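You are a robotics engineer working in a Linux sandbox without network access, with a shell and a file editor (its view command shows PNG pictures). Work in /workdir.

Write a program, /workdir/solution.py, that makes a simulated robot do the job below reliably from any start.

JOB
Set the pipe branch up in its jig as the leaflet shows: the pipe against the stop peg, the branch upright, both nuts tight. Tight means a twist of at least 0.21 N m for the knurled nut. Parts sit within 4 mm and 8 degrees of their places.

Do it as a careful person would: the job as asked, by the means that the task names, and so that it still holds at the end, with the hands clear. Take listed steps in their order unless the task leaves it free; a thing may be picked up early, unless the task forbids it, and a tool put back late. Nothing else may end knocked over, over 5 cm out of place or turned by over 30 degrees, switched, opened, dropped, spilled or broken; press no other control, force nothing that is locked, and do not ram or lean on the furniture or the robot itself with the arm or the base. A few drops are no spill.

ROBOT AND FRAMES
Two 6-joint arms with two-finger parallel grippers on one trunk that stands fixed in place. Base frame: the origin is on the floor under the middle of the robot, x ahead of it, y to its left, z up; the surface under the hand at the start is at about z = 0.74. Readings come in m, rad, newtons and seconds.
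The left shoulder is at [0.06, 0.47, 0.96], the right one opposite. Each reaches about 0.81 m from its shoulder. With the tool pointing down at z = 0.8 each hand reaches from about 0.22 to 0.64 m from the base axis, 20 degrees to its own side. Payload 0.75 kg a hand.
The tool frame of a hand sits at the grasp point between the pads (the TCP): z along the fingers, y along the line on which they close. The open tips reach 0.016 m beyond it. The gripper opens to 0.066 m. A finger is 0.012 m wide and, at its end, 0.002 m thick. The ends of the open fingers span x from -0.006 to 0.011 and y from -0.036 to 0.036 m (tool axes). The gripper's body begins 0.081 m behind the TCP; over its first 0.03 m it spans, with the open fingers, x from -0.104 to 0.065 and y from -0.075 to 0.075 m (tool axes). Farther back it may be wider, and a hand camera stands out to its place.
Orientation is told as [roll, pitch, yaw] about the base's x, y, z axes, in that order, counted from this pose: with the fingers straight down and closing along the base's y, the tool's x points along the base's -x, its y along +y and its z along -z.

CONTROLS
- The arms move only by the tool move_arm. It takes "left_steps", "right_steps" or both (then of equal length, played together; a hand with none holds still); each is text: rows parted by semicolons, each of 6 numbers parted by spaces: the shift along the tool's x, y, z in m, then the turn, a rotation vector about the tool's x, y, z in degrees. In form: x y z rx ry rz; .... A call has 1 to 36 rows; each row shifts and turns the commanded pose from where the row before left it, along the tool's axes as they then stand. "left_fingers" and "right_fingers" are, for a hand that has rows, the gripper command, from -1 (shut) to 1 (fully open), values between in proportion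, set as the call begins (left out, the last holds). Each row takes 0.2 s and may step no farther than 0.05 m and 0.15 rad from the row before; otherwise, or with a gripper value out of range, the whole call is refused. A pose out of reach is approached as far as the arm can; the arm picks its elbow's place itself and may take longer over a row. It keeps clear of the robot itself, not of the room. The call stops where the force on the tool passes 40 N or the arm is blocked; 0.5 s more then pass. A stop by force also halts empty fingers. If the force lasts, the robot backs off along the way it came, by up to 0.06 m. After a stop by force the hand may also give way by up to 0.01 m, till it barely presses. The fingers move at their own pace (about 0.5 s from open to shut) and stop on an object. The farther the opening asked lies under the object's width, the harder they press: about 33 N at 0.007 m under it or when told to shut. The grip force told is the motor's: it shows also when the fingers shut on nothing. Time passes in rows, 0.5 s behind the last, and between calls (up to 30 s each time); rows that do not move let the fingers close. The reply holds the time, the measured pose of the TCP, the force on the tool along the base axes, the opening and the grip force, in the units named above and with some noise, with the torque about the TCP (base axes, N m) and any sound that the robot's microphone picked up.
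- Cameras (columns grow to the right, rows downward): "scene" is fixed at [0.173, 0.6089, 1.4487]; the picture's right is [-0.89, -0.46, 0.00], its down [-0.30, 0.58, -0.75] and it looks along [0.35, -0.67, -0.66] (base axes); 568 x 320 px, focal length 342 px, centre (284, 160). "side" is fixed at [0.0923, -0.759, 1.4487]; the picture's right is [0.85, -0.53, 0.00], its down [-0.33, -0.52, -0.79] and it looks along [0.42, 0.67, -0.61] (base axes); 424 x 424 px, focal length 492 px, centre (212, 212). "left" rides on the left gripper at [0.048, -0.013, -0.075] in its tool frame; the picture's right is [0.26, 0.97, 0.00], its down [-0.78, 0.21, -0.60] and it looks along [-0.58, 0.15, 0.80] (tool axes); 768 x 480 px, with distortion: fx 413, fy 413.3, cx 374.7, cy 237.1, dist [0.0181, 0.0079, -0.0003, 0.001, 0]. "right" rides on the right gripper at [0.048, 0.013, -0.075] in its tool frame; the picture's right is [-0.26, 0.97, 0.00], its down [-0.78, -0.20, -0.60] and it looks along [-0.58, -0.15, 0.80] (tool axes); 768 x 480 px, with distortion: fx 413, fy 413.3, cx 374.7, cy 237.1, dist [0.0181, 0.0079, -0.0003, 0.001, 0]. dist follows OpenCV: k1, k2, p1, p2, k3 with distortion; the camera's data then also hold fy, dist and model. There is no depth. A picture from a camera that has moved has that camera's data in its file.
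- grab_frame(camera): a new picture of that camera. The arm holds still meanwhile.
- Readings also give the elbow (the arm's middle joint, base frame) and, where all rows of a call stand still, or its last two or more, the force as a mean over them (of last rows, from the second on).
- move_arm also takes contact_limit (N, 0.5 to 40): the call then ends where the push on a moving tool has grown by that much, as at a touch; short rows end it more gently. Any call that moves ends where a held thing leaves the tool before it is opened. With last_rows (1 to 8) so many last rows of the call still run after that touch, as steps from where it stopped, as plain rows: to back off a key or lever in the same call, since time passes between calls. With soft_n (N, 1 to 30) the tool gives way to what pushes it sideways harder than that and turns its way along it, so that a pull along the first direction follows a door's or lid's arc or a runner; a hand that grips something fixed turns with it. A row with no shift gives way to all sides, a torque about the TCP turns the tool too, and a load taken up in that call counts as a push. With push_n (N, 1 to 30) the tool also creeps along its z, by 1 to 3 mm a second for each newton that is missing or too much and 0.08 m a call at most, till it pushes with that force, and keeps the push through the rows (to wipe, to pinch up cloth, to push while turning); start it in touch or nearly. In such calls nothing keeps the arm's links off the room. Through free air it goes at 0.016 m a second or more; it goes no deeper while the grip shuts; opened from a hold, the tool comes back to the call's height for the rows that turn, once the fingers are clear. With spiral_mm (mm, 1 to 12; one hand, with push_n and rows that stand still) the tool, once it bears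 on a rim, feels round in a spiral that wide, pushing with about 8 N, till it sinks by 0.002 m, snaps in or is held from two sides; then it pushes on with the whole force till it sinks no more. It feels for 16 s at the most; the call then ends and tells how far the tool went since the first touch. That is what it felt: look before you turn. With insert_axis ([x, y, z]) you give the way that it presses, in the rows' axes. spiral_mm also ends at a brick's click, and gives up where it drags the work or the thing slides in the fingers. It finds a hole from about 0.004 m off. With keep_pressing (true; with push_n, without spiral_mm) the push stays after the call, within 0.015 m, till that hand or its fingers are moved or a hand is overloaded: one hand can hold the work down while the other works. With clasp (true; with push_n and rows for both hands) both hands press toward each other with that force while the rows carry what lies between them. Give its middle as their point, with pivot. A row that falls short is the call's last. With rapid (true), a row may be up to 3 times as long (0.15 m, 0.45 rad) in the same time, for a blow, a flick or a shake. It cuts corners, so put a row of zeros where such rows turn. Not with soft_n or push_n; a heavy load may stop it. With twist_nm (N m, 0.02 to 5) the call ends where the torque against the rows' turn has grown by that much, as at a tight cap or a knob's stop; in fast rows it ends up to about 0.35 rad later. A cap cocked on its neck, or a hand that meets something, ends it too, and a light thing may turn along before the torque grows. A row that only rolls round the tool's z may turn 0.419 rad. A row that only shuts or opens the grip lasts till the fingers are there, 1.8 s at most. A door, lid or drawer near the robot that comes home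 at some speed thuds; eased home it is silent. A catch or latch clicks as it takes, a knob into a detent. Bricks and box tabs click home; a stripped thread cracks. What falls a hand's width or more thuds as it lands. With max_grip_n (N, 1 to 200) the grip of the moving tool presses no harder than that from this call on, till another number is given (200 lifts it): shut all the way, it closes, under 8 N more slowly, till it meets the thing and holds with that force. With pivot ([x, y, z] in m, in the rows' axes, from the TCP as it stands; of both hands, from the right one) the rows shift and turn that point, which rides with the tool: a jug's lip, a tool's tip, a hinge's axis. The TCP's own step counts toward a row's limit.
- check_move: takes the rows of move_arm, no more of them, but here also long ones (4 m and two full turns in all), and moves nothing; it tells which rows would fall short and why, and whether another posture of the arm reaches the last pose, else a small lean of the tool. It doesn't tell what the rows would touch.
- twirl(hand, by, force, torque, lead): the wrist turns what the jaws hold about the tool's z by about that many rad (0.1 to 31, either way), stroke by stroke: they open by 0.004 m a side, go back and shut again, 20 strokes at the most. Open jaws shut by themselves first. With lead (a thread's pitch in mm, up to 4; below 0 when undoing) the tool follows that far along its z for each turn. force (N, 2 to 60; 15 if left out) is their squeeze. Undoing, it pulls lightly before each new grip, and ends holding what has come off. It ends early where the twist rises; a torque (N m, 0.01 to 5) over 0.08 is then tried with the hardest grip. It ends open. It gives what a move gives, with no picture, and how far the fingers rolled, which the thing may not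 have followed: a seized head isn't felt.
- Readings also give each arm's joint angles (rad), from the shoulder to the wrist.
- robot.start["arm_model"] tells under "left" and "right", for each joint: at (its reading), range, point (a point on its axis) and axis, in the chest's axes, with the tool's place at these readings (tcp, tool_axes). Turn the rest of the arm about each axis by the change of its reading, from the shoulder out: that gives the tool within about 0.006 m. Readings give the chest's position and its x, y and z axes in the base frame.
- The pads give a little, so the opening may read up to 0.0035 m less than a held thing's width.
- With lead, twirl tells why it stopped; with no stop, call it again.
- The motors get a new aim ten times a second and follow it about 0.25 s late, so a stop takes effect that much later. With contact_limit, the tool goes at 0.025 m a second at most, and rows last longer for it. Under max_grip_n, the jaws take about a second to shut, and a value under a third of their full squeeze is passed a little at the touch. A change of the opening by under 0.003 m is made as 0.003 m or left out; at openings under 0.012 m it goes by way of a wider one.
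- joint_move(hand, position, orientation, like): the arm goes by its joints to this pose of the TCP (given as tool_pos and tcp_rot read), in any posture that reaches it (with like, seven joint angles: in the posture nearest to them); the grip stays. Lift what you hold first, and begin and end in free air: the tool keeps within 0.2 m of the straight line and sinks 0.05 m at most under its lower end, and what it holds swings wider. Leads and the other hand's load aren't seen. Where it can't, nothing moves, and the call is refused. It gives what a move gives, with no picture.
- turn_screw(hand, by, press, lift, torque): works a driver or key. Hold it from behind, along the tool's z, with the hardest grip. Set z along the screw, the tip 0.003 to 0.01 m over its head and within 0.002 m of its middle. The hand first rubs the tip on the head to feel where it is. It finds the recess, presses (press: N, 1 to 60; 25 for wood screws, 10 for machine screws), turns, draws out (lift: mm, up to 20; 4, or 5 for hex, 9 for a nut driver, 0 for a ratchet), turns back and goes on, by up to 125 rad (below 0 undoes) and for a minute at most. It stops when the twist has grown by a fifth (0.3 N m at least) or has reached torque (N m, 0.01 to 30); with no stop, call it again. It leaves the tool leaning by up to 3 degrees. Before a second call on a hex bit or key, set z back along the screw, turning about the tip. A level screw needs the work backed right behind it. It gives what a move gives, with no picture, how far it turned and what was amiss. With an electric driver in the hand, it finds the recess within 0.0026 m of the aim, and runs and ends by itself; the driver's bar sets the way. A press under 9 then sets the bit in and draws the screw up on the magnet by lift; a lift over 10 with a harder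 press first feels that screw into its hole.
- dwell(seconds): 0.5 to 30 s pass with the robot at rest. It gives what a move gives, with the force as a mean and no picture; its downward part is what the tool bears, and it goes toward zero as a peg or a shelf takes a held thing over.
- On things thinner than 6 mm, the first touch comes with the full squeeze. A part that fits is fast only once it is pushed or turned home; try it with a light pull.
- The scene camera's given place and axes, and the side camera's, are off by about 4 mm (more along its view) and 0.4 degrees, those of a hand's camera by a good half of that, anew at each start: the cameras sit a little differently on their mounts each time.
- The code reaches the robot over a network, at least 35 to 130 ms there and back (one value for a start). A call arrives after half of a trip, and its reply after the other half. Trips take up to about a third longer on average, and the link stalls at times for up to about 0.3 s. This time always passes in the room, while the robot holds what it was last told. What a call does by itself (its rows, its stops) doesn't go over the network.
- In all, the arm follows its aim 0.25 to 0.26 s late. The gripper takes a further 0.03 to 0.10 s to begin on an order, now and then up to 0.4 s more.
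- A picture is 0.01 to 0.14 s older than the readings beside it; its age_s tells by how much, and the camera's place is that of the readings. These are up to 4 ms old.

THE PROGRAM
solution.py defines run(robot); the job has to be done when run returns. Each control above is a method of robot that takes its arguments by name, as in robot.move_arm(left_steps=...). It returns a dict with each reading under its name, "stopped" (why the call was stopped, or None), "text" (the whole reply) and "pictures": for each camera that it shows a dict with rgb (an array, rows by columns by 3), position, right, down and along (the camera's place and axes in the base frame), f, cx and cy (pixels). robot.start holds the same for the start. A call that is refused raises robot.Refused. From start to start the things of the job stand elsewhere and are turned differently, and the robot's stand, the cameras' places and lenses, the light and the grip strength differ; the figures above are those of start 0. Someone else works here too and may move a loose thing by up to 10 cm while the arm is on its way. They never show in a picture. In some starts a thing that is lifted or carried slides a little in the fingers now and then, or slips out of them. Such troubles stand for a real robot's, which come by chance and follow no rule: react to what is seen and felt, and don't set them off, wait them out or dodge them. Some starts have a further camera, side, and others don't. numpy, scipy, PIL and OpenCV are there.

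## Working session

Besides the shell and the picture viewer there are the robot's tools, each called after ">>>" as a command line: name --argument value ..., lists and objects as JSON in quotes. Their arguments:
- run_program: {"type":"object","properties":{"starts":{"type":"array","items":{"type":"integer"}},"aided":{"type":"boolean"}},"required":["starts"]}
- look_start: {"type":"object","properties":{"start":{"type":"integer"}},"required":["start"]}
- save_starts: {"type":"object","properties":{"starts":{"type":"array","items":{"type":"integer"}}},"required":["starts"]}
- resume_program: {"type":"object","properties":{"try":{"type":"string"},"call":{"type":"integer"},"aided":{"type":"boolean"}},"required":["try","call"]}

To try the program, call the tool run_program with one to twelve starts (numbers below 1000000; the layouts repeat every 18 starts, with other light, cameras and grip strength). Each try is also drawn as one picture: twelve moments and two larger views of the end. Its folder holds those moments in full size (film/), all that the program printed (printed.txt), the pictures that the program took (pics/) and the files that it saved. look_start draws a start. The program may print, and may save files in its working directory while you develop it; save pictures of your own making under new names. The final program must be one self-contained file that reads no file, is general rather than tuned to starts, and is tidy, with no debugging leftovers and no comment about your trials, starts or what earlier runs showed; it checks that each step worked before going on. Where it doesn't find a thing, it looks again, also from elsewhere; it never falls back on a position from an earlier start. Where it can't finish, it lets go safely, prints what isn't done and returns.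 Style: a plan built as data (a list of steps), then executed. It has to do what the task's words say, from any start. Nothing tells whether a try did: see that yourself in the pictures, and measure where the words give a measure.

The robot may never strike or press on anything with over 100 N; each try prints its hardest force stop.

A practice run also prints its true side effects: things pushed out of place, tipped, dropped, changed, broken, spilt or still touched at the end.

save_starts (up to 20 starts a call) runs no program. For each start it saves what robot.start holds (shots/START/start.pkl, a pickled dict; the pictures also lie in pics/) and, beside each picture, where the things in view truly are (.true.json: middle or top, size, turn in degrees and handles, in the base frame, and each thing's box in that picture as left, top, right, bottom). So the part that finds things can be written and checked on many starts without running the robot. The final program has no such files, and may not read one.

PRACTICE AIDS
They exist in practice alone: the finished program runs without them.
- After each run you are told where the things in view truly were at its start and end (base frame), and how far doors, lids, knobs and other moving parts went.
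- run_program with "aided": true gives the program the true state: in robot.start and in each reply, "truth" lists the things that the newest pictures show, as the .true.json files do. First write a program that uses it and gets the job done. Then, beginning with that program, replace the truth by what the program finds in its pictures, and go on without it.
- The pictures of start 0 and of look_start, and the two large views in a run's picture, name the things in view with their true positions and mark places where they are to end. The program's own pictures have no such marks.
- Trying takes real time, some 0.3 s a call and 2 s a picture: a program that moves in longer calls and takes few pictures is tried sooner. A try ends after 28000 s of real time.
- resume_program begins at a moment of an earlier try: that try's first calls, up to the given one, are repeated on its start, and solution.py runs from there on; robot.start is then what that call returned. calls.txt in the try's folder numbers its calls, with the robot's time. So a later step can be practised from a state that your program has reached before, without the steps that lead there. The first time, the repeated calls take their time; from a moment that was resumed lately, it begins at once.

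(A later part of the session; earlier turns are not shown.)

```bash
cd /workdir; cat src/80_work.py src/90_run.py
```

```text
# ---------------------------------------------------------------- handling parts

PITCH = 1.25 * MM
TIGHT = 0.26        # the twist in N m, beyond the arm's own friction, that a nut has to withstand ...
STALLS = 3          # ... under so many fresh grips
# How far a held part may have slid in the fingers, in mm and degrees: hardly, a little, a long way.
SLIDES = [([0.5, 0.1, 0.5], [0.3, 1, 0.3]), ([3, 0.3, 3], [2, 6, 2]), ([8, 0.4, 8], [3, 16, 3])]


@dataclass
class Step:
    """One part of the leaflet: its place on the jig, and how it goes there."""
    name: str
    kind: Kind
    place: np.ndarray
    entry: float = 0        # from how far above its landing it is guided, in mm
    on: str = None          # the loose part that guides it
    landing: tuple = (0, 0, 0)      # where it is set down, in mm from its place
    finish: str = None      # what is done with it there before the hand lets go
    sweeps: tuple = (0,)    # see Halt; the longest first


def built_up(steps):
    return Ground.of_bodies([(step.kind.shape, step.place) for step in steps])


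class Fitter(Bench):
    """Takes parts from the table to their places."""

    def __init__(self, robot, plan):
        super().__init__(robot)
        self.steps = {step.name: step for step in plan}
        self.parts = {step.name: Part(step.kind, self.belief) for step in plan}

    def seat(self, step):
        """A step's place, moved with the mouth of the part that guides it."""
        if not step.on or self.parts[step.on] not in self.fitted:
            return step.place
        mouth = step.place[:3, 3] + step.entry * MM * UP
        moved = carry(self.parts[step.on].at @ inverse(self.steps[step.on].place), mouth * UP)
        return shift(*(moved - mouth) * [1, 1, 0]) @ step.place

    # planning

    def resting_places(self, step, around):
        """Halts at which a part can be put down to take it by another grip or with the other hand."""
        kind, ground = step.kind, around.plus(self.jig)
        if kind is PIPE:
            return [Halt(at_mm(*step.landing) @ step.place @ roll, self.jig, around, 0.03) for roll in ROLLS[1:]]
        spots = table_grid(FRONT, 0.02).reshape(-1, 2)
        free = cv2.distanceTransform((ground.heights < 4 * MM).astype(np.uint8), cv2.DIST_L2, 5) * CELL
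        room = np.minimum(free[Ground.cells(spots)], 0.09)
        middle = carry(self.base.value, (0.36, 0, 0))[:2]
        halts = []
        for wanted in (middle, middle + (-0.04, -0.12), middle + (-0.04, 0.12)):
            spot = spots[(np.linalg.norm(spots - wanted, axis=1) - 3 * room).argmin()]
            for number, rest in enumerate(kind.rests):
                centred = shift(*-carry(rest, kind.shape.middle)[:2]) @ rest
                turned = 1 if kind.round and lean(rest) % np.pi < 0.1 else 12
                for at in shift(*spot) @ turns(turned) @ centred:
                    if ground.depth(carry(at, kind.shape.skin), 15 * MM) < 2 * MM:
                        halts.append(Halt(at, self.jig, around, cost=0.5 + 2 * (number > 0)))
        return halts

    def surroundings(self, part, views):
        near = Ground.of_views(views, self.bodies() + [part.body], top=0.06)
        sunk = min(carry(part.at, part.kind.shape.skin)[:, 2].min(), 0)
        return Halt(shift(z=-sunk) @ part.at, self.jig, self.clutter.without(part.body).plus(near))

    def choose(self, part, step, start, shunned, direct=True):
        """The next transfer on a part's way to its place."""
        rise, seen = (step.entry + step.landing[2]) * MM + 0.03, self.clutter.without(part.body)
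        ends = [Halt(self.seat(step), self.jig, seen, rise, sweep, rank) for rank, sweep in enumerate(step.sweeps)]
        if self.threaded(part, step):
            return first_transfer(self.arms, part.kind, ends[-1], ends)
        transfer = first_transfer(self.arms, part.kind, start, ends, (), shunned, direct)
        if transfer is None or transfer.cost > TRANSFER + 1:
            between = self.resting_places(step, start.seen)
            transfer = first_transfer(self.arms, part.kind, start, ends, between, shunned, direct)
        return transfer

    def hemmed_in(self, step):
        """Whether a step's part stands where the parts that go in before it would bar the way to it."""
        built = self.jig.plus(built_up(takewhile(lambda other: other is not step, self.steps.values())))
        for lead in self.leads(step.kind, self.overview, self.work_area, step.kind.rests[:1])[:1]:
            seen = self.clutter.without((step.kind.shape, lead))
            now, later = (min(Halt(lead, jig, seen).grip_costs(arm, step.kind).min() for arm in self.arms)
                          for jig in (self.jig, built))
            return later > now + 3
        return False

    # picking up

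    def glance(self, arm, part):
        """Looks once more at a part that the hand is nearing."""
        self.belief.fade(part.guess, 1, lying_doubt(part.kind, part.at, 0.2))
        if not self.look(arm, part)[0].good:
            raise Trouble(f"the {part.kind.name} is no longer where it was")

    def swivel(self, part, start):
        """Pushes one end of a long part that no grip suits, so that it points more at the nearer shoulder."""
        arm = min(self.arms, key=lambda a: np.linalg.norm(a.outwards(part.at[:3, 3])))
        cost, hand, way = best_push(arm, part.kind, start)
        if part.kind not in (STRAP, VEE) or np.isinf(cost):
            raise Trouble(f"no hand can take the {part.kind.name} to its place")
        self.travel(arm, shift(z=0.035) @ hand @ shift(z=-0.02), 0.03)
        self.glance(arm, part)
        hand = shift(*(part.at - start.at)[:2, 3]) @ hand
        arm.set_fingers(0)
        arm.hover(hand, 8 * MM)
        arm.creep(hand, TIP[:3, 3], 1.5 * MM)
        arm.glide(way @ hand, pace=0.003)
        arm.glide(shift(z=0.01) @ arm.hand @ shift(z=-0.04))
        self.clutter = self.clutter.without(part.body)

    def pick(self, part, transfer):
        arm, grip = transfer.arm, transfer.grip
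        self.travel(arm, part.at @ grip @ shift(z=-STAND_OFF), opening_for(transfer.width))
        self.glance(arm, part)
        arm.glide(part.at @ grip @ shift(z=-0.03))
        self.glance(arm, part)
        hand = part.at @ grip
        arm.hover(hand, 6 * MM)
        arm.creep(hand, PINCH[:3, 3], 1.1 * MM)
        slip = step_of(inverse(arm.hand @ PINCH) @ hand @ PINCH) * [1, 0, 1, 0, 1, 0]
        arm.width = transfer.width
        arm.set_fingers(0)
        if not arm.gripping:
            raise Trouble(f"the fingers did not close on the {part.kind.name}")
        self.clutter = self.clutter.without(part.body)
        held = PINCH @ nudge(slip) @ inverse(grip @ PINCH)
        unsure = doubt([1.2, 0.4, 1.2], [1.5, 2.5, 1.5], inverse(held) @ PINCH)
        self.belief.reset(part.guess, held, unsure)
        part.holder, arm.load = arm, part
        arm.glide(shift(z=transfer.start.rise) @ arm.hand, pace=0.01)
        self.check_load(arm)

    def sees_load(self, arm, *others):
        """Learns anew how the part sits in the fingers, where it may have slid, and where other parts are."""
        part = arm.load
        pinch = inverse(part.guess.value) @ PINCH
        for other in others:
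            self.belief.fade(other.guess, 1, doubt([1, 1, 0.2], 1.5))
        for millimetres, degrees in (*SLIDES, SLIDES[-1]):
            self.belief.fade(part.guess, 1, doubt(millimetres, degrees, pinch))
            if self.look(arm, *others, part)[-1].plain:
                return True
        return False

    def check_load(self, arm, *others):
        if not (arm.gripping and self.sees_load(arm, *others)):
            raise Trouble(f"the {arm.load.kind.name} is not to be seen in the fingers")

    # putting down

    def engaged(self, arm, goal, entry):
        """The pose of the hand at which its load has just begun to engage on its way to a goal."""
        return shift(z=entry - MM) @ goal @ inverse(arm.load.guess.value)

    def bring(self, arm, goal, entry, base=()):
        """Brings the load to just above where it begins to engage; goal() is the pose at which it is to end."""
        self.travel(arm, shift(z=0.03) @ self.engaged(arm, goal(), entry))
        self.check_load(arm, *base)
        arm.hover(self.engaged(arm, goal(), entry), 12 * MM)
        self.check_load(arm, *base)
        arm.creep(self.engaged(arm, goal(), entry), arm.load.guess.value[:3, 3], (0.6 if entry else 1.2) * MM, 3.5 * MM)

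    def sink(self, arm, goal, entry, firmly=False):
        """Lowers the load till it bears; where it hangs above its goal, stirs it to find the way in."""
        shifts, stirs = 3 * firmly, [2, 3, 4, 5][:2 + 2 * firmly]
        for _ in range(60):
            foot, height = arm.load.guess.value[:3, 3], (arm.load.at - goal)[2, 3]
            aside, _, turns = arm.miss(self.engaged(arm, goal, entry), foot)
            guided, bearing = height < entry - 2.5 * MM, arm.force[2] > LIGHT
            if not arm.gripping or height < -6 * MM or (bearing and height < 2 * MM):
                return
            if guided and arm.force[2] < (FIRM if firmly else 1.5 * LIGHT):
                arm.push(foot, -np.clip(height, 2 * MM, 4 * MM) * UP, ALL_JOINTS)
            elif not guided and not bearing:
                arm.inch(0.7 * turns * (aside > 0.7 * MM) + arm.dip(2 * MM))
            elif not guided and shifts and aside > 0.5 * MM:
                shifts -= 1
                arm.inch(turns)
            elif stirs and (guided or firmly):
                arm.stir(foot, stirs.pop(0) * MM)
            else:
                return
            if arm.force[2] > 1.5 * LIGHT and (arm.load.at - goal)[2, 3] > 2 * MM:
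                self.sees_load(arm)

    def ease(self, arm):
        """Takes the push off what the hand bears on."""
        if arm.lag[2] < 2 * MM:
            arm.inch(arm.dip(arm.lag[2] - 4 * MM))

    def unload(self, arm):
        part = arm.load
        if part:
            self.belief.reset(part.guess, part.at, doubt(1.2, 2))
            part.holder = arm.load = None

    def let_go(self, arm):
        """Opens the fingers as far as there is room, and backs off."""
        self.ease(arm)
        self.unload(arm)
        ground, opening = self.jig.plus(self.clutter), opening_for(arm.width)
        wider = min(opening + 12 * MM, WIDEST)
        if ground.depth(carry(arm.hand, finger_points(wider)), 3 * MM) < -MM:
            opening = wider
        arm.set_fingers(max(opening, min(arm.opening + 10 * MM, WIDEST)))
        arm.glide(arm.hand @ shift(z=-0.03), pace=0.006)
        arm.glide(shift(z=0.01) @ arm.hand @ shift(z=-0.03))

    def set_down(self, arm, goal):
        part = arm.load
        self.bring(arm, lambda: goal, 0)
        self.sink(arm, goal, 0)
        self.let_go(arm)
        if goal[2, 3] < PIPE_AXIS * MM / 2:
            self.clutter = self.clutter.plus(Ground.of_bodies([part.body]))

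    def insert(self, part, step, transfer):
        arm, entry = transfer.arm, step.entry * MM
        twin = inverse(transfer.end.at) @ transfer.goal
        base = [self.parts[step.on]] if step.on else []

        def goal():
            sight = unit((arm.hand @ arm.mount.value)[:3, 2] * [1, 1, 0])
            return shift(*farther * MM * sight) @ at_mm(*step.landing) @ self.seat(step) @ twin

        # A single camera errs most along its line of sight, so later tries aim a little to either side on it.
        for farther in (0, 0, 0.8, -0.8, 1.5, -1.5):
            self.bring(arm, goal, entry, base)
            self.sink(arm, goal(), entry, firmly=entry > 0 and not base)
            self.check_load(arm)
            height = (part.at - goal())[2, 3]
            if height < np.clip(0.4 * entry, 3 * MM, 6 * MM):
                break
            arm.glide(shift(z=entry + 0.02 - height) @ arm.hand, pace=0.004)
        else:
            raise Trouble(f"the {step.name} does not go into its place")
        if step.finish:
            getattr(self, step.finish)(part, step, transfer)
        self.let_go(arm)

    # finishing touches

    def slide(self, part, step, transfer):
        """Slides the load from its landing towards its place till it stops there."""
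        way, stalled = -unit(np.array(step.landing, float)), 0
        for _ in range(20):
            before = part.at[:3, 3]
            transfer.arm.push(PINCH[:3, 3], 1.2 * MM * way)
            stalled = stalled + 1 if (part.at[:3, 3] - before) @ way < 0.3 * MM else 0
            ahead = (step.place - part.at)[:3, 3] @ way
            if ahead < -0.3 * MM or (stalled >= 3 and ahead < 0.5 * MM):
                return

    def plumb(self, part, step, transfer):
        """Moves the load, and with it the loose parts under it, into the line of its place."""
        self.ease(transfer.arm)
        for _ in range(6):
            aside = (step.place - part.at)[:3, 3] * [1, 1, 0]
            if np.linalg.norm(aside) < 0.9 * MM:
                return
            transfer.arm.push(part.guess.value[:3, 3], 0.7 * unit(aside) * min(np.linalg.norm(aside), 2 * MM))

    def screw(self, part, step, transfer):
        """Turns a nut down its stud, stroke by stroke, till fresh grips can no longer turn it."""
        arm, axis = transfer.arm, step.place[:3, 3]
        stroke = -2 * np.pi * transfer.end.sweep / len(part.kind.twins)
        height, angle, stalls, running = part.at[2, 3] - axis[2], 0.0, 0, []
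        self.ease(arm)
        self.unload(arm)
        for count in range(int(14 * MM / PITCH * 2 * np.pi / -stroke)):
            hand = shift(z=height) @ transfer.goal @ transfer.grip
            arm.check(arm.circle(hand, axis, angle, 0, opening_for(transfer.width)))
            if count % 4 == 0 or angle > 0.9 * stroke:
                self.belief.reset(part.guess, shift(z=height) @ step.place, doubt([0.3, 0.3, 1.5], [1, 1, 0]))
                if self.look(arm, part)[0].good:
                    height = max(part.at[2, 3] - axis[2], 0)
            if stalls == STALLS:
                return
            arm.creep(hand, PINCH[:3, 3], 2.5 * MM)
            seated = height < 1.5 * MM
            stopped = arm.circle(shift(z=-1.5 * MM) @ hand, axis, 0, max(stroke, -0.6) if stalls else stroke, 0,
                                 0.005 if seated else 0.015, twist_nm=TIGHT)
            if not arm.gripping:
                break
            angle = heading(arm.hand @ inverse(hand))
            height = max(height + PITCH * angle / (2 * np.pi), 0)
            running += [] if stopped else [arm.moment[2]]
            stalls += seated and ("torque" in stopped if stopped else running[-1] > np.median(running) + 0.85 * TIGHT)
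        raise Trouble(f"the {step.name} does not screw down")

    def threaded(self, part, step):
        """Whether a nut has caught its thread."""
        off = (part.at - step.place)[:3, 3]
        return step.finish == "screw" and np.hypot(*off[:2]) < 3 * MM and abs(off[2]) < (step.landing[2] + 3) * MM

    def screw_on(self, part, step, transfer):
        """Takes a fresh hold of a nut that is on its thread, and goes on screwing."""
        arm = transfer.arm
        hand = shift(z=(part.at - step.place)[2, 3]) @ transfer.goal @ transfer.grip
        self.travel(arm, hand @ shift(z=-STAND_OFF), opening_for(transfer.width))
        self.glance(arm, part)
        arm.width = transfer.width
        arm.glide(hand @ shift(z=-0.012), pace=0.008)
        self.screw(part, step, transfer)
        self.let_go(arm)

    # one step of the leaflet

    def in_place(self, part, step, share=1.0):
        distance, angle = part.kind.misfit(part.at, step.place)
        return distance < share * 3.2 * MM and angle < share * 6.5 * DEG

    def sits(self, part, step):
        """Looks whether a part is in its place, from two more sides where that is not plain."""
        if self.look(self.active, part)[0].good and self.in_place(part, step, 0.7):
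            return True
        views = self.study(self.seat(step)[:3, 3], 0.24)
        return any(self.identify(part, views, at) for at in (self.seat(step), part.at)) and self.in_place(part, step)

    def free_hand(self, origin):
        """Frees the working hand after trouble; what it still holds goes back to where it was picked up."""
        arm = self.active
        with suppress(Trouble):
            arm.set_fingers(None)
        for _ in range(2):
            with suppress(Trouble):
                if arm.load and arm.gripping:
                    arm.glide(shift(z=0.03) @ arm.hand, pace=0.006)
                    return self.set_down(arm, origin)
        with suppress(Trouble):
            if arm.load and arm.gripping:
                self.sink(arm, shift(z=origin[2, 3] - arm.load.at[2, 3]) @ arm.load.at, 0)
        with suppress(Trouble):
            self.let_go(arm)

    def advance(self, part, step, shunned, early):
        """Takes a part one stage on its way; tells whether that was the last."""
        start = self.surroundings(part, self.find(part))
        transfer = self.choose(part, step, start, shunned, not early)
        if transfer is None:
            self.swivel(part, start)
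            return False
        origin = part.at
        try:
            if self.threaded(part, step):
                self.screw_on(part, step, transfer)
            elif transfer.final:
                self.pick(part, transfer)
                self.insert(part, step, transfer)
            else:
                self.pick(part, transfer)
                self.set_down(transfer.arm, transfer.goal)
        except Trouble:
            shunned.append(origin @ transfer.grip)
            self.free_hand(origin)
            raise
        return early or transfer.final

    def do(self, step, early=False):
        """Puts a step's part in its place, or, early, only where it can be had later."""
        part, shunned, trouble = self.parts[step.name], [], f"the {step.name} does not stay in its place"
        for _ in range(14):
            try:
                if not self.advance(part, step, shunned, early):
                    continue
                if early:
                    return
                if self.sits(part, step):
                    self.fitted.append(part)
                    self.jig = self.jig.plus(built_up([step]))
                    return
            except Trouble as error:
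                trouble = error
        raise GiveUp(trouble)

    def review(self):
        """Looks the work over; returns the names of the steps whose parts are not in their places."""
        fitted = {name: part for name, part in self.parts.items() if part in self.fitted}
        views = self.study(PIPE_AXIS * MM * UP, 0.33) if fitted else []
        for part in fitted.values():
            self.belief.fade(part.guess, 1, doubt(1.5, 2))
            for view in views:
                view.resume().check_part(part, self.bodies(but=part), 2)
        return [name for name, step in self.steps.items()
                if name not in fitted or not self.in_place(fitted[name], step, 1.2)]

    def withdraw(self):
        """Takes both hands clear of the work."""
        for arm in self.arms:
            for _ in range(3):
                with suppress(Trouble):
                    self.park(arm)
                    break


# ---------------------------------------------------------------- the leaflet

STRAP_TOP = HEEL_TOP + 10.2
THREAD = 7.8        # how far above the strap a nut meets its thread
SADDLE_FOOT = PIPE_AXIS - SADDLE_AXIS
BRANCH_FOOT = SADDLE_FOOT + 17


def strap(name, y):
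    return Step(name, STRAP, at_mm(STUD_X - 2.5, y, HEEL_TOP + 0.4), STUD_TOP - HEEL_TOP)


def nut(name, y):
    return Step(name, NUT, at_mm(STUD_X, y, STRAP_TOP), STUD_TOP - STRAP_TOP - THREAD, landing=(0, 0, THREAD),
                finish="screw", sweeps=(5, 4, 3, 2))


PLAN = [
    Step("right vee block", VEE, at_mm(0, -DOWEL_Y, PLATE_TOP), 15),
    Step("left vee block", VEE, at_mm(0, DOWEL_Y, PLATE_TOP), 15),
    Step("stop peg", PEG, at_mm(0, PEG_Y, PLATE_TOP - 14), 14),
    Step("pipe", PIPE, at_mm(0, -0.5, PIPE_AXIS) @ rot_z(90 * DEG), landing=(0, 5, 0), finish="slide"),
    Step("saddle", SADDLE, at_mm(0, -0.5, SADDLE_FOOT) @ rot_z(90 * DEG), 9, on="pipe"),
    strap("right strap", -STUD_Y),
    strap("left strap", STUD_Y),
    nut("right nut", -STUD_Y),
    nut("left nut", STUD_Y),
    Step("branch pipe", BRANCH, at_mm(0, -0.5, BRANCH_FOOT), 13.6, on="saddle", finish="plumb"),
    Step("flange", FLANGE, at_mm(0, -0.5, BRANCH_FOOT + 48), 12, on="branch pipe", finish="plumb"),
]


def begin(fitter):
    """Finds the jig, and frees the parts that the work would hem in."""
    for arm in fitter.arms:
        arm.settle()
    fitter.withdraw()
    if not any(fitter.survey(aside * DEG) for aside in (0, 35, -35)):
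        raise GiveUp("the jig is not in sight")
    for step in PLAN:
        if fitter.hemmed_in(step):
            with suppress(GiveUp):
                fitter.do(step, early=True)


def run(robot):
    fitter = Fitter(robot, PLAN)
    try:
        begin(fitter)
        for step in PLAN:
            fitter.do(step)
    except GiveUp as reason:
        print(f"Stopped: {reason}.")
    missing = fitter.review()
    fitter.withdraw()
    print(f"Not done: {', '.join(missing)}." if missing else "The pipe branch is set up in its jig.")
```

```bash
cd /workdir; cat dev/dbg.py dev/mk.py dev/s.sh dev/l.sh dev/ed.py dev/t10.py
```

```text
# ---- development harness: logging, checkpoints, resume
import pickle, sys, time, types, traceback, os, io, builtins
np.set_printoptions(precision=1, suppress=True, linewidth=200)
class D: limit = 1e9; n = 0; t = 0; log = None; marks = []; truth = []; depth = 0; fitter = None; t0 = time.time(); reply = None
def L(*a):
    if D.log is None: D.log = open('log.txt', 'w')
    builtins.print(f'{D.n:4d} {D.t:6.1f}', ' ' * D.depth, *a, file=D.log, flush=True)
def print(*a): L('PRINT', *a); builtins.print(*a)
class Rob:
    def __init__(s, r): s.r = r; s.start = r.start; s.Refused = r.Refused
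    def __getattr__(s, name):
        f = getattr(s.r, name)
        def call(**k):
            D.n += 1
            if D.n > D.limit: raise RuntimeError('budget')
            out = f(**k); D.t = out.get('time', D.t); D.reply = out
            if name == 'grab_frame': D.truth = out.get('truth') or []; out['pictures'][k['camera']]['n'] = D.n
            if out.get('stopped'): L('STOPPED', out['stopped'])
            if 'sound' in out.get('text', ''): L('SOUND', [l for l in out['text'].splitlines() if 'sound' in l])
            return out
        return call
def P(a): return f'{a[:3,3]*1e3} h{heading(a)/DEG:.1f} l{lean(a)/DEG:.1f}'
def H(a): return f'{carry(a,PINCH[:3,3])*1e3} tilt{180-lean(a)/DEG:.0f} roll{np.arcsin(a[2,1])/DEG:.0f}'
def wrapm(cls, name, after=None, before=None):
    f = getattr(cls, name)
    def g(self, *a, **k):
        if before:
            m = before(self, *a, **k)
            if m: L(m)
        D.depth += 1
        try: out = f(self, *a, **k)
        except Trouble as e: L(f'!! {name}: {e}'); raise
        finally: D.depth -= 1
        if after:
            m = after(self, out, *a, **k)
            if m: L(m)
        return out
    setattr(cls, name, g)
_vi = View.__init__
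def vi(self, arm, data): _vi(self, arm, data); self.n = data.get('n')
View.__init__ = vi
def mark(view, shape, f, label, screens=()):
    back = inverse(view.camera)
    px = trace(view.picture, shape, f.at, [(o, back @ a) for o, a in screens]).pixels
    D.marks.append((view.n, view.arm.name, label, f.support, f.count, px.astype(np.float32), f.at, view.camera, view.opening, view.arm.mount.value))
    return f'[{view.n}] {label} {f.support:.2f}({f.count}) step {f.step[:3]*1e3} {f.step[3:]/DEG}'
wrapm(View, 'check_jig', lambda v, f, screens=(), tries=1: mark(v, JIG, f, 'jig', screens))
def cp(v, f, part, screens=(), tries=1):
    sd = np.sqrt(np.diag(v.arm.belief.cov[part.guess.index, part.guess.index]))
    return mark(v, part.kind.shape, f, part.kind.name, screens) + f' -> {P(part.at)} sd {sd[:3]*1e3} {sd[3:]/DEG}' + (T(part) if part.kind is NUT else '')
wrapm(View, 'check_part', cp)
wrapm(View, 'check_mount', lambda v, f: None if f.good else f'mount {f.support:.2f}')
wrapm(View, 'discover_jig', lambda v, f, s: f'discover {f.support:.2f}')
def A(arm): return f'{H(arm.hand)} lag {arm.lag*1e3} F {arm.force} w {arm.opening*1e3:.1f}'
def I(v): return ' '.join('%.0f' % x for x in v * 1e3)
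_inch = Arm.inch
def inch(a, turns):
    q = a.joints; _inch(a, turns); L(f'inch ({I(turns)})>({I(a.joints - q)}) {A(a)}')
Arm.inch = inch
wrapm(Arm, 'hover', lambda a, o, g, h: f'hover {h*1e3:.0f} over {H(g)} -> {A(a)} miss {I(a.joints_for(g) - a.dip(h) - a.joints)}')
wrapm(Arm, 'circle', lambda a, o, hand, axis, f, l, fi, *r, **k: f'NUT circle {f/DEG:.0f}->{l/DEG:.0f} at {heading(a.hand @ inverse(hand))/DEG:.1f} Mz {a.moment[2]:.2f} {o} {A(a)}')
wrapm(Arm, 'stir', lambda a, o, k, r: f'stir {r*1e3:.1f} -> {A(a)}')
wrapm(Arm, 'glide', lambda a, o, *g, **k: f'glide to {H(g[-1])} -> {A(a)}')
wrapm(Arm, 'set_fingers', lambda a, o, w: f'fingers {w} grip {D.reply[a.name+"_finger_force"]} -> {A(a)}')
wrapm(Arm, 'creep', lambda a, o, g, key, *r, **k: 'crept %.1f %.1f' % tuple(1e3 * x for x in a.miss(g, key)[:2]))
wrapm(Bench, 'go', lambda b, o, arm, g, *r: f'go {arm.name} {H(g)} -> {A(arm)} q {arm.joints/DEG}')
wrapm(Bench, 'inspect', lambda b, o, part, lead: f'inspected {bool(o)} {P(part.at)} ' + T(part), lambda b, part, lead: f'inspect {part.kind.name} {P(lead)}')
wrapm(Bench, 'survey', lambda b, o, *r: f'surveyed base {P(inverse(b.base.value))} offs {[a.offsets.value/DEG for a in b.arms]}', lambda b, *r: 'survey')
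wrapm(Fitter, 'choose', lambda b, o, *r: f'PLAN {o.arm.name} {"final" if o.final else "relay"}{o.end.sweep or ""} c{o.cost:.1f} w{o.width*1e3:.0f} {H(r[0].at@o.grip)} > {H(o.goal@o.grip)} goal {P(o.goal)}' if o else 'PLAN none')
for _n in ('pick', 'bring', 'let_go', 'set_down', 'insert', 'free_hand', 'slide', 'plumb', 'screw', 'screw_on', 'swivel'):
    wrapm(Fitter, _n, None, lambda b, *r, _n=_n, **k: _n.upper())
wrapm(Fitter, 'sink', lambda b, o, arm, goal, *r, **k: f'SUNK {(arm.load.at-goal)[:3,3]*1e3} Fz {arm.force[2]}', lambda b, *r, **k: 'SINK')
wrapm(Fitter, 'sees_load', lambda b, o, arm, *r: f'load {o} {P(arm.load.at)} ' + T(arm.load))
wrapm(Fitter, 'sits', lambda b, o, part, step: f'SITS {o} {P(part.at)} ' + T(part))
wrapm(Fitter, 'review', lambda b, o: f'REVIEW {o} ' + ' '.join('%.1f/%.1f' % (p.kind.misfit(p.at, b.steps[n].place)[0]*1e3, p.kind.misfit(p.at, b.steps[n].place)[1]/DEG) for n, p in b.parts.items() if p in b.fitted))
OX = {0:(0,0),1:(5,0),2:(5,5),3:(5,5),4:(5,10),5:(5,10),6:(5,5),7:(0,0),8:(5,5),9:(5,5),10:(5,5),11:(5,5),12:(0,5),13:(0,0),14:(0,0),15:(0,-5),16:(0,0),17:(0,10)}
def T(part):
    if not D.truth: return ''
    o = inverse(D.fitter.base.value)[:3, 3]
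    origin = np.array([0.471 + 0.05 * round((o[0] - 0.471) / 0.05), -0.06 + 0.05 * round((o[1] + 0.06) / 0.05), 0.74])
    mid = carry(part.at, part.kind.shape.middle)
    t = min(D.truth, key=lambda t: np.linalg.norm(t['centre'] - origin - mid))
    return f"| truth {t['name']} {(t['centre']-origin)*1e3} err {(mid-t['centre']+origin)*1e3} yaw {t['yaw']} tilt {t['tilt']}"
KINDS = {k.name: k for k in (VEE, PEG, PIPE, SADDLE, STRAP, NUT, BRANCH, FLANGE)}
class Pk(pickle.Pickler):
    def persistent_id(s, o):
        if isinstance(o, Rob): return 'robot'
        if isinstance(o, Kind): return o.name
    def reducer_override(s, o):
        if isinstance(o, Picture):
            d = {k: v for k, v in o.__dict__.items() if k not in ('slopes', 'colours', 'rgb', 'open_view')}
            return repic, (d, cv2.imencode('.png', o.rgb)[1], cv2.imencode('.png', o.open_view)[1])
        return NotImplemented
def repic(d, rgb, ov):
    p = Picture(dict(rgb=cv2.imdecode(rgb, -1), f=1, cx=0, cy=0, right=[1,0,0], down=[0,1,0], along=[0,0,1], position=[0,0,0]))
    p.__dict__.update(d); p.open_view = cv2.imdecode(ov, -1); return p
class Unpk(pickle.Unpickler):
    def persistent_load(s, k): return s.robot if k == 'robot' else KINDS[k]
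    def find_class(s, m, n): return globals()[n] if n in globals() and not m.startswith(('numpy', 'builtins', 'scipy')) else super().find_class(m, n)
D.leads = []
_send = Arm.send
def send(self, path, fingers=None, **o):
    before = self.joints.copy(); out = _send(self, path, fingers, **o)
    D.leads.append((D.n, self.name, sys._getframe(2).f_code.co_name, before, np.array(path), self.joints.copy(), self.command, self.force, self.moment, self.load.kind.name if self.load else None))
    return out
Arm.send = send
wrapm(Arm, 'settle', lambda a, o: f'settle -> {A(a)}')
def checkpoint(fitter, k):
    pickle.dump(D.leads, open('leads.pkl', 'wb'))
    m = types.ModuleType(__name__); m.__dict__.update(globals()); sys.modules[__name__] = m
    with open(f'state{k}.pkl', 'wb') as f: Pk(f).dump((fitter, k, D.n))
    pickle.dump(D.marks, open('marks.pkl', 'wb'))
def restore(path, robot):
    u = Unpk(open(path, 'rb')); u.robot = robot; return u.load()
RESUME = None; BUDGET = 450; UPTO = 99; EXTRA = None
_do = Fitter.do
class Enough(BaseException): pass
def do(self, step, early=False):
    k = [s.name for s in PLAN].index(step.name)
    D.fitter = self
    if k >= UPTO and not early: raise Enough
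    if not early: checkpoint(self, k)
    D.limit = D.n + BUDGET
    L(f'===== STEP {k} {step.name} (real {time.time()-D.t0:.0f} s, cpu {time.process_time():.0f} s)')
    try: _do(self, step, early)
    finally: D.limit = D.n + 40
Fitter.do = do
_run = run
def run(robot):
    robot = Rob(robot)
    try:
        if RESUME:
            fitter, k, D.n = restore(RESUME, robot); D.fitter = fitter
            if EXTRA: EXTRA(fitter)
            else:
                fitter.steps = {s.name: s for s in PLAN}
                for step in PLAN[k:]: fitter.do(step)
                fitter.review(); fitter.withdraw()
        else: _run(robot)
        L('END')
    except Enough: L('ENOUGH'); checkpoint(D.fitter, UPTO)
    except Exception as e:
        L('CRASH', traceback.format_exc()); builtins.print('crash', repr(e))
    pickle.dump(D.marks, open('marks.pkl', 'wb')); pickle.dump(D.leads, open('leads.pkl', 'wb'))
    L(f'real {time.time()-D.t0:.0f} s, cpu {time.process_time():.0f} s')
#!/usr/bin/env python
"""mk.py [extra files or NAME=VALUE ...]: builds solution.py from src plus extra dev files / settings"""
import sys,glob
code=''.join(open(f).read() for f in sorted(glob.glob('/workdir/src/*.py')))
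for f in sys.argv[1:]: code+='\n\n'+(f if '=' in f else open(f).read())+'\n'
open('/workdir/solution.py','w').write(code)
compile(code,'solution.py','exec')
print(len(code.splitlines()),'lines')
#!/bin/bash
# s.sh RUNGLOB [first step] : key lines of logs
for d in /workdir/runs/$1*; do echo "#### $(basename $d)"; sed -n "/STEP ${2:-}/,\$p" $d/log.txt | grep -E 'STEP|PLAN|!!|SUNK|SITS|CRASH|SOUND|inspected False|PRINT|Error|END|ENOUGH|survey$|REVIEW|SCREW_ON' | sed -E 's/ +/ /g; s/\[ /[/g; s/^ ?([0-9]+) [0-9.]+ /\1 /; s/ goal .*//; s/ \(real.*//; s/===== //; s/\| truth [a-z ]*/T/; s/ err \[[^]]*\]//; s/; the commanded.*//' | awk '{if($2=="!!"){if($1==p)next;p=$1} print}' | cut -c1-130; tail -1 $d/log.txt; done
#!/bin/bash
# l.sh RUN from to [width]
awk -v a=$2 -v b=$3 '$1>=a && $1<=b' /workdir/runs/$1*/log.txt | sed -E 's/ +/ /g; s/\[ /[/g; s/ \]/]/g; s/^ ?([0-9]+) [0-9.]+ /\1 /; s/ sd \[[^]]*\] \[[^]]*\]//' | grep -v 'jig 0.00(0)' | cut -c1-${4:-150}
def sub(path, a, b, count=1):
    path='/workdir/'+path;s=open(path).read(); assert a in s, (path, a); open(path,'w').write(s.replace(a,b,count))
def cut(path, start, end, new):
    path='/workdir/'+path;s=open(path).read(); i=s.index(start); j=s.index(end,i) if end else len(s); open(path,'w').write(s[:i]+new+s[j:])
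"""t10.py RUN k : plan from a saved state"""
import sys,os,types
os.chdir('/tmp')
src=open('/workdir/solution.py').read()
exec(src)
class R: start=None;Refused=Exception
f,k,n=restore(f'/workdir/runs/{sys.argv[1]}/state{sys.argv[2]}.pkl',R());D.fitter=f
f.steps={s.name:s for s in PLAN};step=PLAN[k];part=f.parts[step.name]
print(P(inverse(f.base.value)))
for lead in f.leads(step.kind,f.overview,f.work_area,step.kind.rests[:1],f.claimed)[:2]:
    part.guess.value=lead
    t=f.choose(part,step,Halt(lead,f.jig,f.clutter.without(part.body)),[])
    print(P(lead),t and (t.arm.name,t.final,t.cost,t.end.sweep,H(t.goal@t.grip)))
rise=(step.entry + step.landing[2]) * MM + 0.03
for s in step.sweeps:
    h=Halt(f.seat(step),f.jig,f.clutter,rise,s)
    print(s,[h.grip_costs(a,step.kind).min() for a in f.arms])
np.set_printoptions(precision=1,linewidth=220)
for a in f.arms:
  kind=step.kind;hands=f.seat(step)@kind.twins[:,None]@kind.grips
  for cl in ((rise,),(0.01,0)):
    c=hand_costs(a,hands.reshape(-1,4,4),opening_for(.03),f.jig,f.clutter,*cl).reshape(24,-1)
    room=a.room(hands)
    print(a.name,cl)
    for g in np.flatnonzero(np.isfinite(c).any(0)):
        if g>=48: print('%3d'%g,H(hands[0,g])[-14:],' '.join('%d:%.1f'%(t,c[t,g]) for t in range(24) if np.isfinite(c[t,g])),'| reach',np.flatnonzero(room[:,g]>0))
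print('XXX')
for g in (66,68):
 for t in (2,3,4,5,6):
  h=hands[t,g];pts=carry(h,finger_points(opening_for(.03)));d=f.jig.wider(3*MM)[Ground.cells(pts)]-pts[:,2];i=d.argmax()
  pb=carry(h,HAND_POINTS);db=f.jig.wider(9*MM)[Ground.cells(pb)]-pb[:,2];j=db.argmax()
  print(g,t,'finger',round(d[i]*1e3,1),pts[i]*1e3,finger_points(opening_for(.03))[i]*1e3,'body',round(db[j]*1e3,1),pb[j]*1e3)
for p in f.fitted: print(p.kind.name,P(p.at))
```

```bash
cd /workdir; dev/s.sh 029_start24; dev/s.sh 029_start28
```

```text
#### 029_start24
33 STEP 0 right vee block
38 PLAN right final c0.5 w52 [-96.4 -191.9 23.7] tilt8 roll0 > [0. -98. 40.] tilt8 roll0
62 SUNK [0.4 -0.1 -0.8] Fz 7.6
67 SITS True [-0.2 -98.1 15.8] h-0.0 l0.3 T[0. -98. 33.] yaw -90.0 tilt 0
67 STEP 1 left vee block
71 PLAN left final c0.6 w52 [-123.1 -42.2 23.5] tilt15 roll-0 > [-0. 98. 40.] tilt15 roll0
99 SUNK [-0. -0.7 -0.5] Fz 5.7
104 SITS True [-0.3 98.1 15.8] h179.9 l0.4 T[0. 98. 33.] yaw 90.0 tilt 0
104 STEP 2 stop peg
108 PLAN left relay c5.4 w16 [36.2 201.5 41.6] tilt7 roll-0 > [-160. -40. 42.] tilt8 roll0
125 SUNK [0.8 -0.5 -0.5] Fz 5.8
132 PLAN right final c0.2 w16 [-158.9 -40.8 41.6] tilt0 roll0 > [-0. -128.6 44. ] tilt0 roll0
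171 SUNK [0.6 0.6 -0. ] Fz 7.7
177 SITS True [-0.2 -128.3 2.5] h15.1 l0.4 T[0. -128. 33.] yaw -7.0 tilt 0
177 STEP 3 pipe
181 PLAN right final c3.9 w42 [-79. -412.1 22.1] tilt13 roll10 > [-0. -0.5 57.9] tilt21 roll20
190 !! pick: the fingers did not close on the pipe
198 PLAN right final c2.7 w42 [-87.5 -413. 20. ] tilt20 roll-12 > [0. -0.5 57.9] tilt18 roll10
223 SUNK [0.5 0.5 0.1] Fz 6.7
238 SITS True [-0.2 -2.1 58.1] h-90.0 l0.7 T[0. -2. 58.] yaw -90.0 tilt 1
238 STEP 4 saddle
243 PLAN left relay c8.7 w34 [133.4 159.7 18. ] tilt37 roll-0 > [-200. -120. 19.] tilt38 roll0
267 SUNK [-0.1 -1.1 -0.6] Fz 7.3
275 PLAN right final c0.9 w34 [-199.7 -120. 18.3] tilt23 roll0 > [0.1 -2.6 89.3] tilt22 roll0
305 SUNK [-0.5 0.6 -1. ] Fz 10.0
311 SITS True [0.3 -2.2 70.1] h-89.6 l0.1 T[0. -3. 86.] yaw 88.0 tilt 0
311 STEP 5 right strap
315 PLAN right relay c10.2 w22 [127.2 -254.7 9.4] tilt15 roll0 > [-211. -100.9 9.5] tilt15 roll0
336 SUNK [0.9 1. 1.9] Fz 5.6
344 PLAN right final c1.7 w22 [-195.7 -126.8 11. ] tilt22 roll0 > [25.6 -60. 88.3] tilt22 roll0
374 SUNK [-0.4 0.7 -0.7] Fz 7.7
379 SITS True [34. -60.3 79.7] h-0.1 l0.7 T[34. -60. 84.] yaw -90.0 tilt 0
379 STEP 6 left strap
383 PLAN right relay c7.8 w22 [88.3 -347. 7.9] tilt1 roll-1 > [-196. -126.9 8. ] tilt0 roll0
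403 SUNK [0.8 0.6 1.6] Fz 8.6
411 PLAN left final c2.2 w22 [-212.7 -101.7 10.8] tilt23 roll-1 > [11.6 60. 88.3] tilt22 roll0
442 SUNK [0.1 -0.4 0.4] Fz 7.6
447 SITS True [33.5 60.2 79.5] h-0.3 l0.4 T[34. 60. 84.] yaw -90.0 tilt 0
447 STEP 7 right nut
451 PLAN right final5 c1.2 w30 [-191.6 56.9 12.7] tilt22 roll-0 > [36.1 -60. 101.6] tilt22 roll0
466 !! go: the right arm was stopped: stopped in row 5 (right hand): the held thing left the tool
474 inspected False [-162.4 43.2 120.2] h1.1 l1.2 T[-123. 88. 9.] yaw 82.0 tilt 0
484 PLAN none
484 !! swivel: no hand can take the nut to its place
488 PLAN none
488 !! swivel: no hand can take the nut to its place
492 PLAN none
492 !! swivel: no hand can take the nut to its place
496 PLAN none
496 !! swivel: no hand can take the nut to its place
500 PLAN none
500 !! swivel: no hand can take the nut to its place
504 PLAN none
504 !! swivel: no hand can take the nut to its place
508 PLAN none
508 !! swivel: no hand can take the nut to its place
512 PLAN none
512 !! swivel: no hand can take the nut to its place
516 PLAN none
516 !! swivel: no hand can take the nut to its place
520 PLAN none
520 !! swivel: no hand can take the nut to its place
524 PLAN none
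524 !! swivel: no hand can take the nut to its place
528 PLAN none
528 !! swivel: no hand can take the nut to its place
532 PLAN none
532 !! swivel: no hand can take the nut to its place
532 PRINT Stopped: no hand can take the nut to its place.
536 REVIEW ['right nut', 'left nut', 'branch pipe', 'flange'] 0.5/0.1 0.5/0.5 1.5/2.8 2.0/0.3 1.8/0.4 0.7/0.6 0.5/0.8
538 PRINT Not done: right nut, left nut, branch pipe, flange.
538 END
 538  862.1  real 861 s, cpu 134 s
#### 029_start28
33 STEP 0 right vee block
37 PLAN right final c0.2 w52 [-189.9 -101.3 23.6] tilt8 roll0 > [0. -98. 40.] tilt8 roll0
65 SUNK [0.4 0.3 0.3] Fz 5.6
70 SITS True [0.1 -97.8 15.9] h0.2 l0.3 T[0. -98. 33.] yaw 90.0 tilt 0
70 STEP 1 left vee block
74 PLAN right relay c5.9 w52 [-218.1 -309.8 23.5] tilt0 roll-0 > [-140. -60. 24.] tilt0 roll0
90 SUNK [1.1 0.5 1.3] Fz 6.0
97 PLAN left final c0.7 w52 [-139.1 -60. 23.8] tilt15 roll-0 > [-0. 98. 40.] tilt15 roll0
102 !! pick: the vee block is no longer where it was
110 inspected False [-139.3 -60.1 -0.4] h-150.1 l0.1 T[-165. 14. 17.] yaw -59.0 tilt 0
121 PLAN left final c0.4 w52 [-164.2 14.6 23. ] tilt7 roll-0 > [-0. 98. 40.] tilt8 roll0
161 SUNK [1. 0.5 -0.3] Fz 6.2
166 SITS True [0.1 97.6 15.8] h-0.4 l0.3 T[0. 98. 33.] yaw -90.0 tilt 0
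166 STEP 2 stop peg
170 PLAN left relay c5.2 w16 [60.3 268.1 41.7] tilt0 roll-0 > [-240. 0. 42.] tilt0 roll0
189 SUNK [0.7 -1.2 0.2] Fz 6.9
196 PLAN right final c0.2 w16 [-239.1 -2. 42.4] tilt0 roll0 > [-0. -128.6 44. ] tilt0 roll0
235 SUNK [-0.1 0.8 0.4] Fz 8.7
240 SITS True [0. -128.5 2.6] h-29.9 l0.4 T[0. -128. 33.] yaw -65.0 tilt 0
240 STEP 3 pipe
244 PLAN right final c2.2 w42 [57.6 -340.1 27. ] tilt26 roll0 > [0. -0.5 57.9] tilt22 roll0
267 SUNK [0.4 1. -0. ] Fz 9.2
283 SITS True [-0.1 -1.6 58.5] h-90.0 l1.7 T[0. -2. 58.] yaw 90.0 tilt 1
283 STEP 4 saddle
288 PLAN left final c1.4 w34 [-204.8 280. 18.9] tilt22 roll-0 > [0.6 -2.1 89.3] tilt22 roll0
324 SUNK [0.6 0.1 1.7] Fz 6.5
333 SITS True [0.7 -2.9 71. ] h93.6 l0.1 T[0. -2. 87.] yaw 98.0 tilt 0
333 STEP 5 right strap
338 PLAN none
351 PLAN right relay c10.8 w22 [153.5 -306. 11.5] tilt22 roll1 > [-200. -158. 11.] tilt22 roll0
368 SUNK [0.1 1. 2. ] Fz 5.7
376 PLAN right final c1.8 w22 [-200.3 -187.9 10.9] tilt22 roll0 > [25.6 -60. 88.3] tilt22 roll0
409 SUNK [0.3 0.1 -0.1] Fz 9.2
414 SITS True [33.9 -59.4 79.6] h0.1 l0.2 T[34. -60. 84.] yaw -90.0 tilt 0
414 STEP 6 left strap
419 inspected False [-219.7 472.3 0. ] h90.2 l0.0 T[-6. 500. 55.] yaw -90.0 tilt 0
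424 PLAN right relay c11.8 w22 [68.8 -443.6 9.4] tilt7 roll-0 > [-262. 0. 9.5] tilt7 roll0
501 SUNK [-0.6 -0.1 1.1] Fz 4.7
508 !! glide: the right arm was stopped: out of reach
510 !! glide: the way is out of reach
514 inspected False [-233.5 28.8 89.7] h-50.8 l23.3 T[-219. 56. 5.] yaw -145.0 tilt 180
524 inspected False [-223.4 53.7 10.7] h-54.5 l90.6 T[-219. 56. 5.] yaw -145.0 tilt 180
528 inspected False [-223.4 53.8 10.9] h-54.5 l90.6 T[-219. 56. 5.] yaw -145.0 tilt 180
532 PLAN left relay c9.0 w22 [-230.9 74.9 8.7] tilt0 roll-0 > [-151. 179.1 8. ] tilt0 roll0
552 SUNK [1.1 -1.3 2.2] Fz 6.6
560 PLAN left final c2.0 w22 [-134.4 151.5 10.3] tilt22 roll-1 > [25.6 60. 88.3] tilt22 roll0
610 SUNK [1.5 -1.1 0.9] Fz 7.0
616 SITS True [33.4 59.2 79.4] h1.5 l0.8 T[33. 59. 84.] yaw 91.0 tilt 180
616 STEP 7 right nut
620 PLAN right final5 c0.9 w30 [-175.4 68.9 13. ] tilt23 roll0 > [36.1 -60. 101.6] tilt22 roll0
644 SUNK [-0.5 -0.4 0.5] Fz 6.0
728 SITS True [36.1 -60. 89.1] h0.0 l0.2 T[36. -60. 97.] yaw 133.0 tilt 0
728 STEP 8 left nut
733 PLAN left final5 c1.7 w30 [-2.6 370.1 13. ] tilt30 roll0 > [36.1 60. 101.6] tilt30 roll0
758 SUNK [-0.6 -0.4 0.5] Fz 6.1
847 SITS True [36.1 60. 89. ] h-0.0 l0.1 T[36. 60. 97.] yaw -90.0 tilt 0
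847 STEP 9 branch pipe
851 PLAN left final c1.9 w21 [135.7 172.2 39.9] tilt37 roll-0 > [0.6 -2.4 127.3] tilt38 roll0
880 SUNK [0.2 0.1 -0.1] Fz 6.0
891 SITS True [-0.9 -1.7 87.9] h-29.9 l0.3 T[0. -3. 117.] yaw 125.0 tilt 0
891 STEP 10 flange
895 PLAN left final c1.4 w58 [-43.4 267.7 13.5] tilt30 roll0 > [-0.5 -1.6 148.3] tilt30 roll0
935 SUNK [2.4 -1.5 0.8] Fz 8.1
946 SITS True [-0.5 -1.7 135.8] h89.9 l0.2 T[0. -2. 144.] yaw 90.0 tilt 0
950 REVIEW [] 0.4/1.0 0.8/0.6 0.7/0.4 1.6/2.9 2.1/3.7 1.0/2.1 1.5/2.8 0.9/0.8 0.7/0.8 1.9/0.5 1.8/0.2
952 PRINT The pipe branch is set up in its jig.
952 END
 952 1851.2  real 1661 s, cpu 128 s
```

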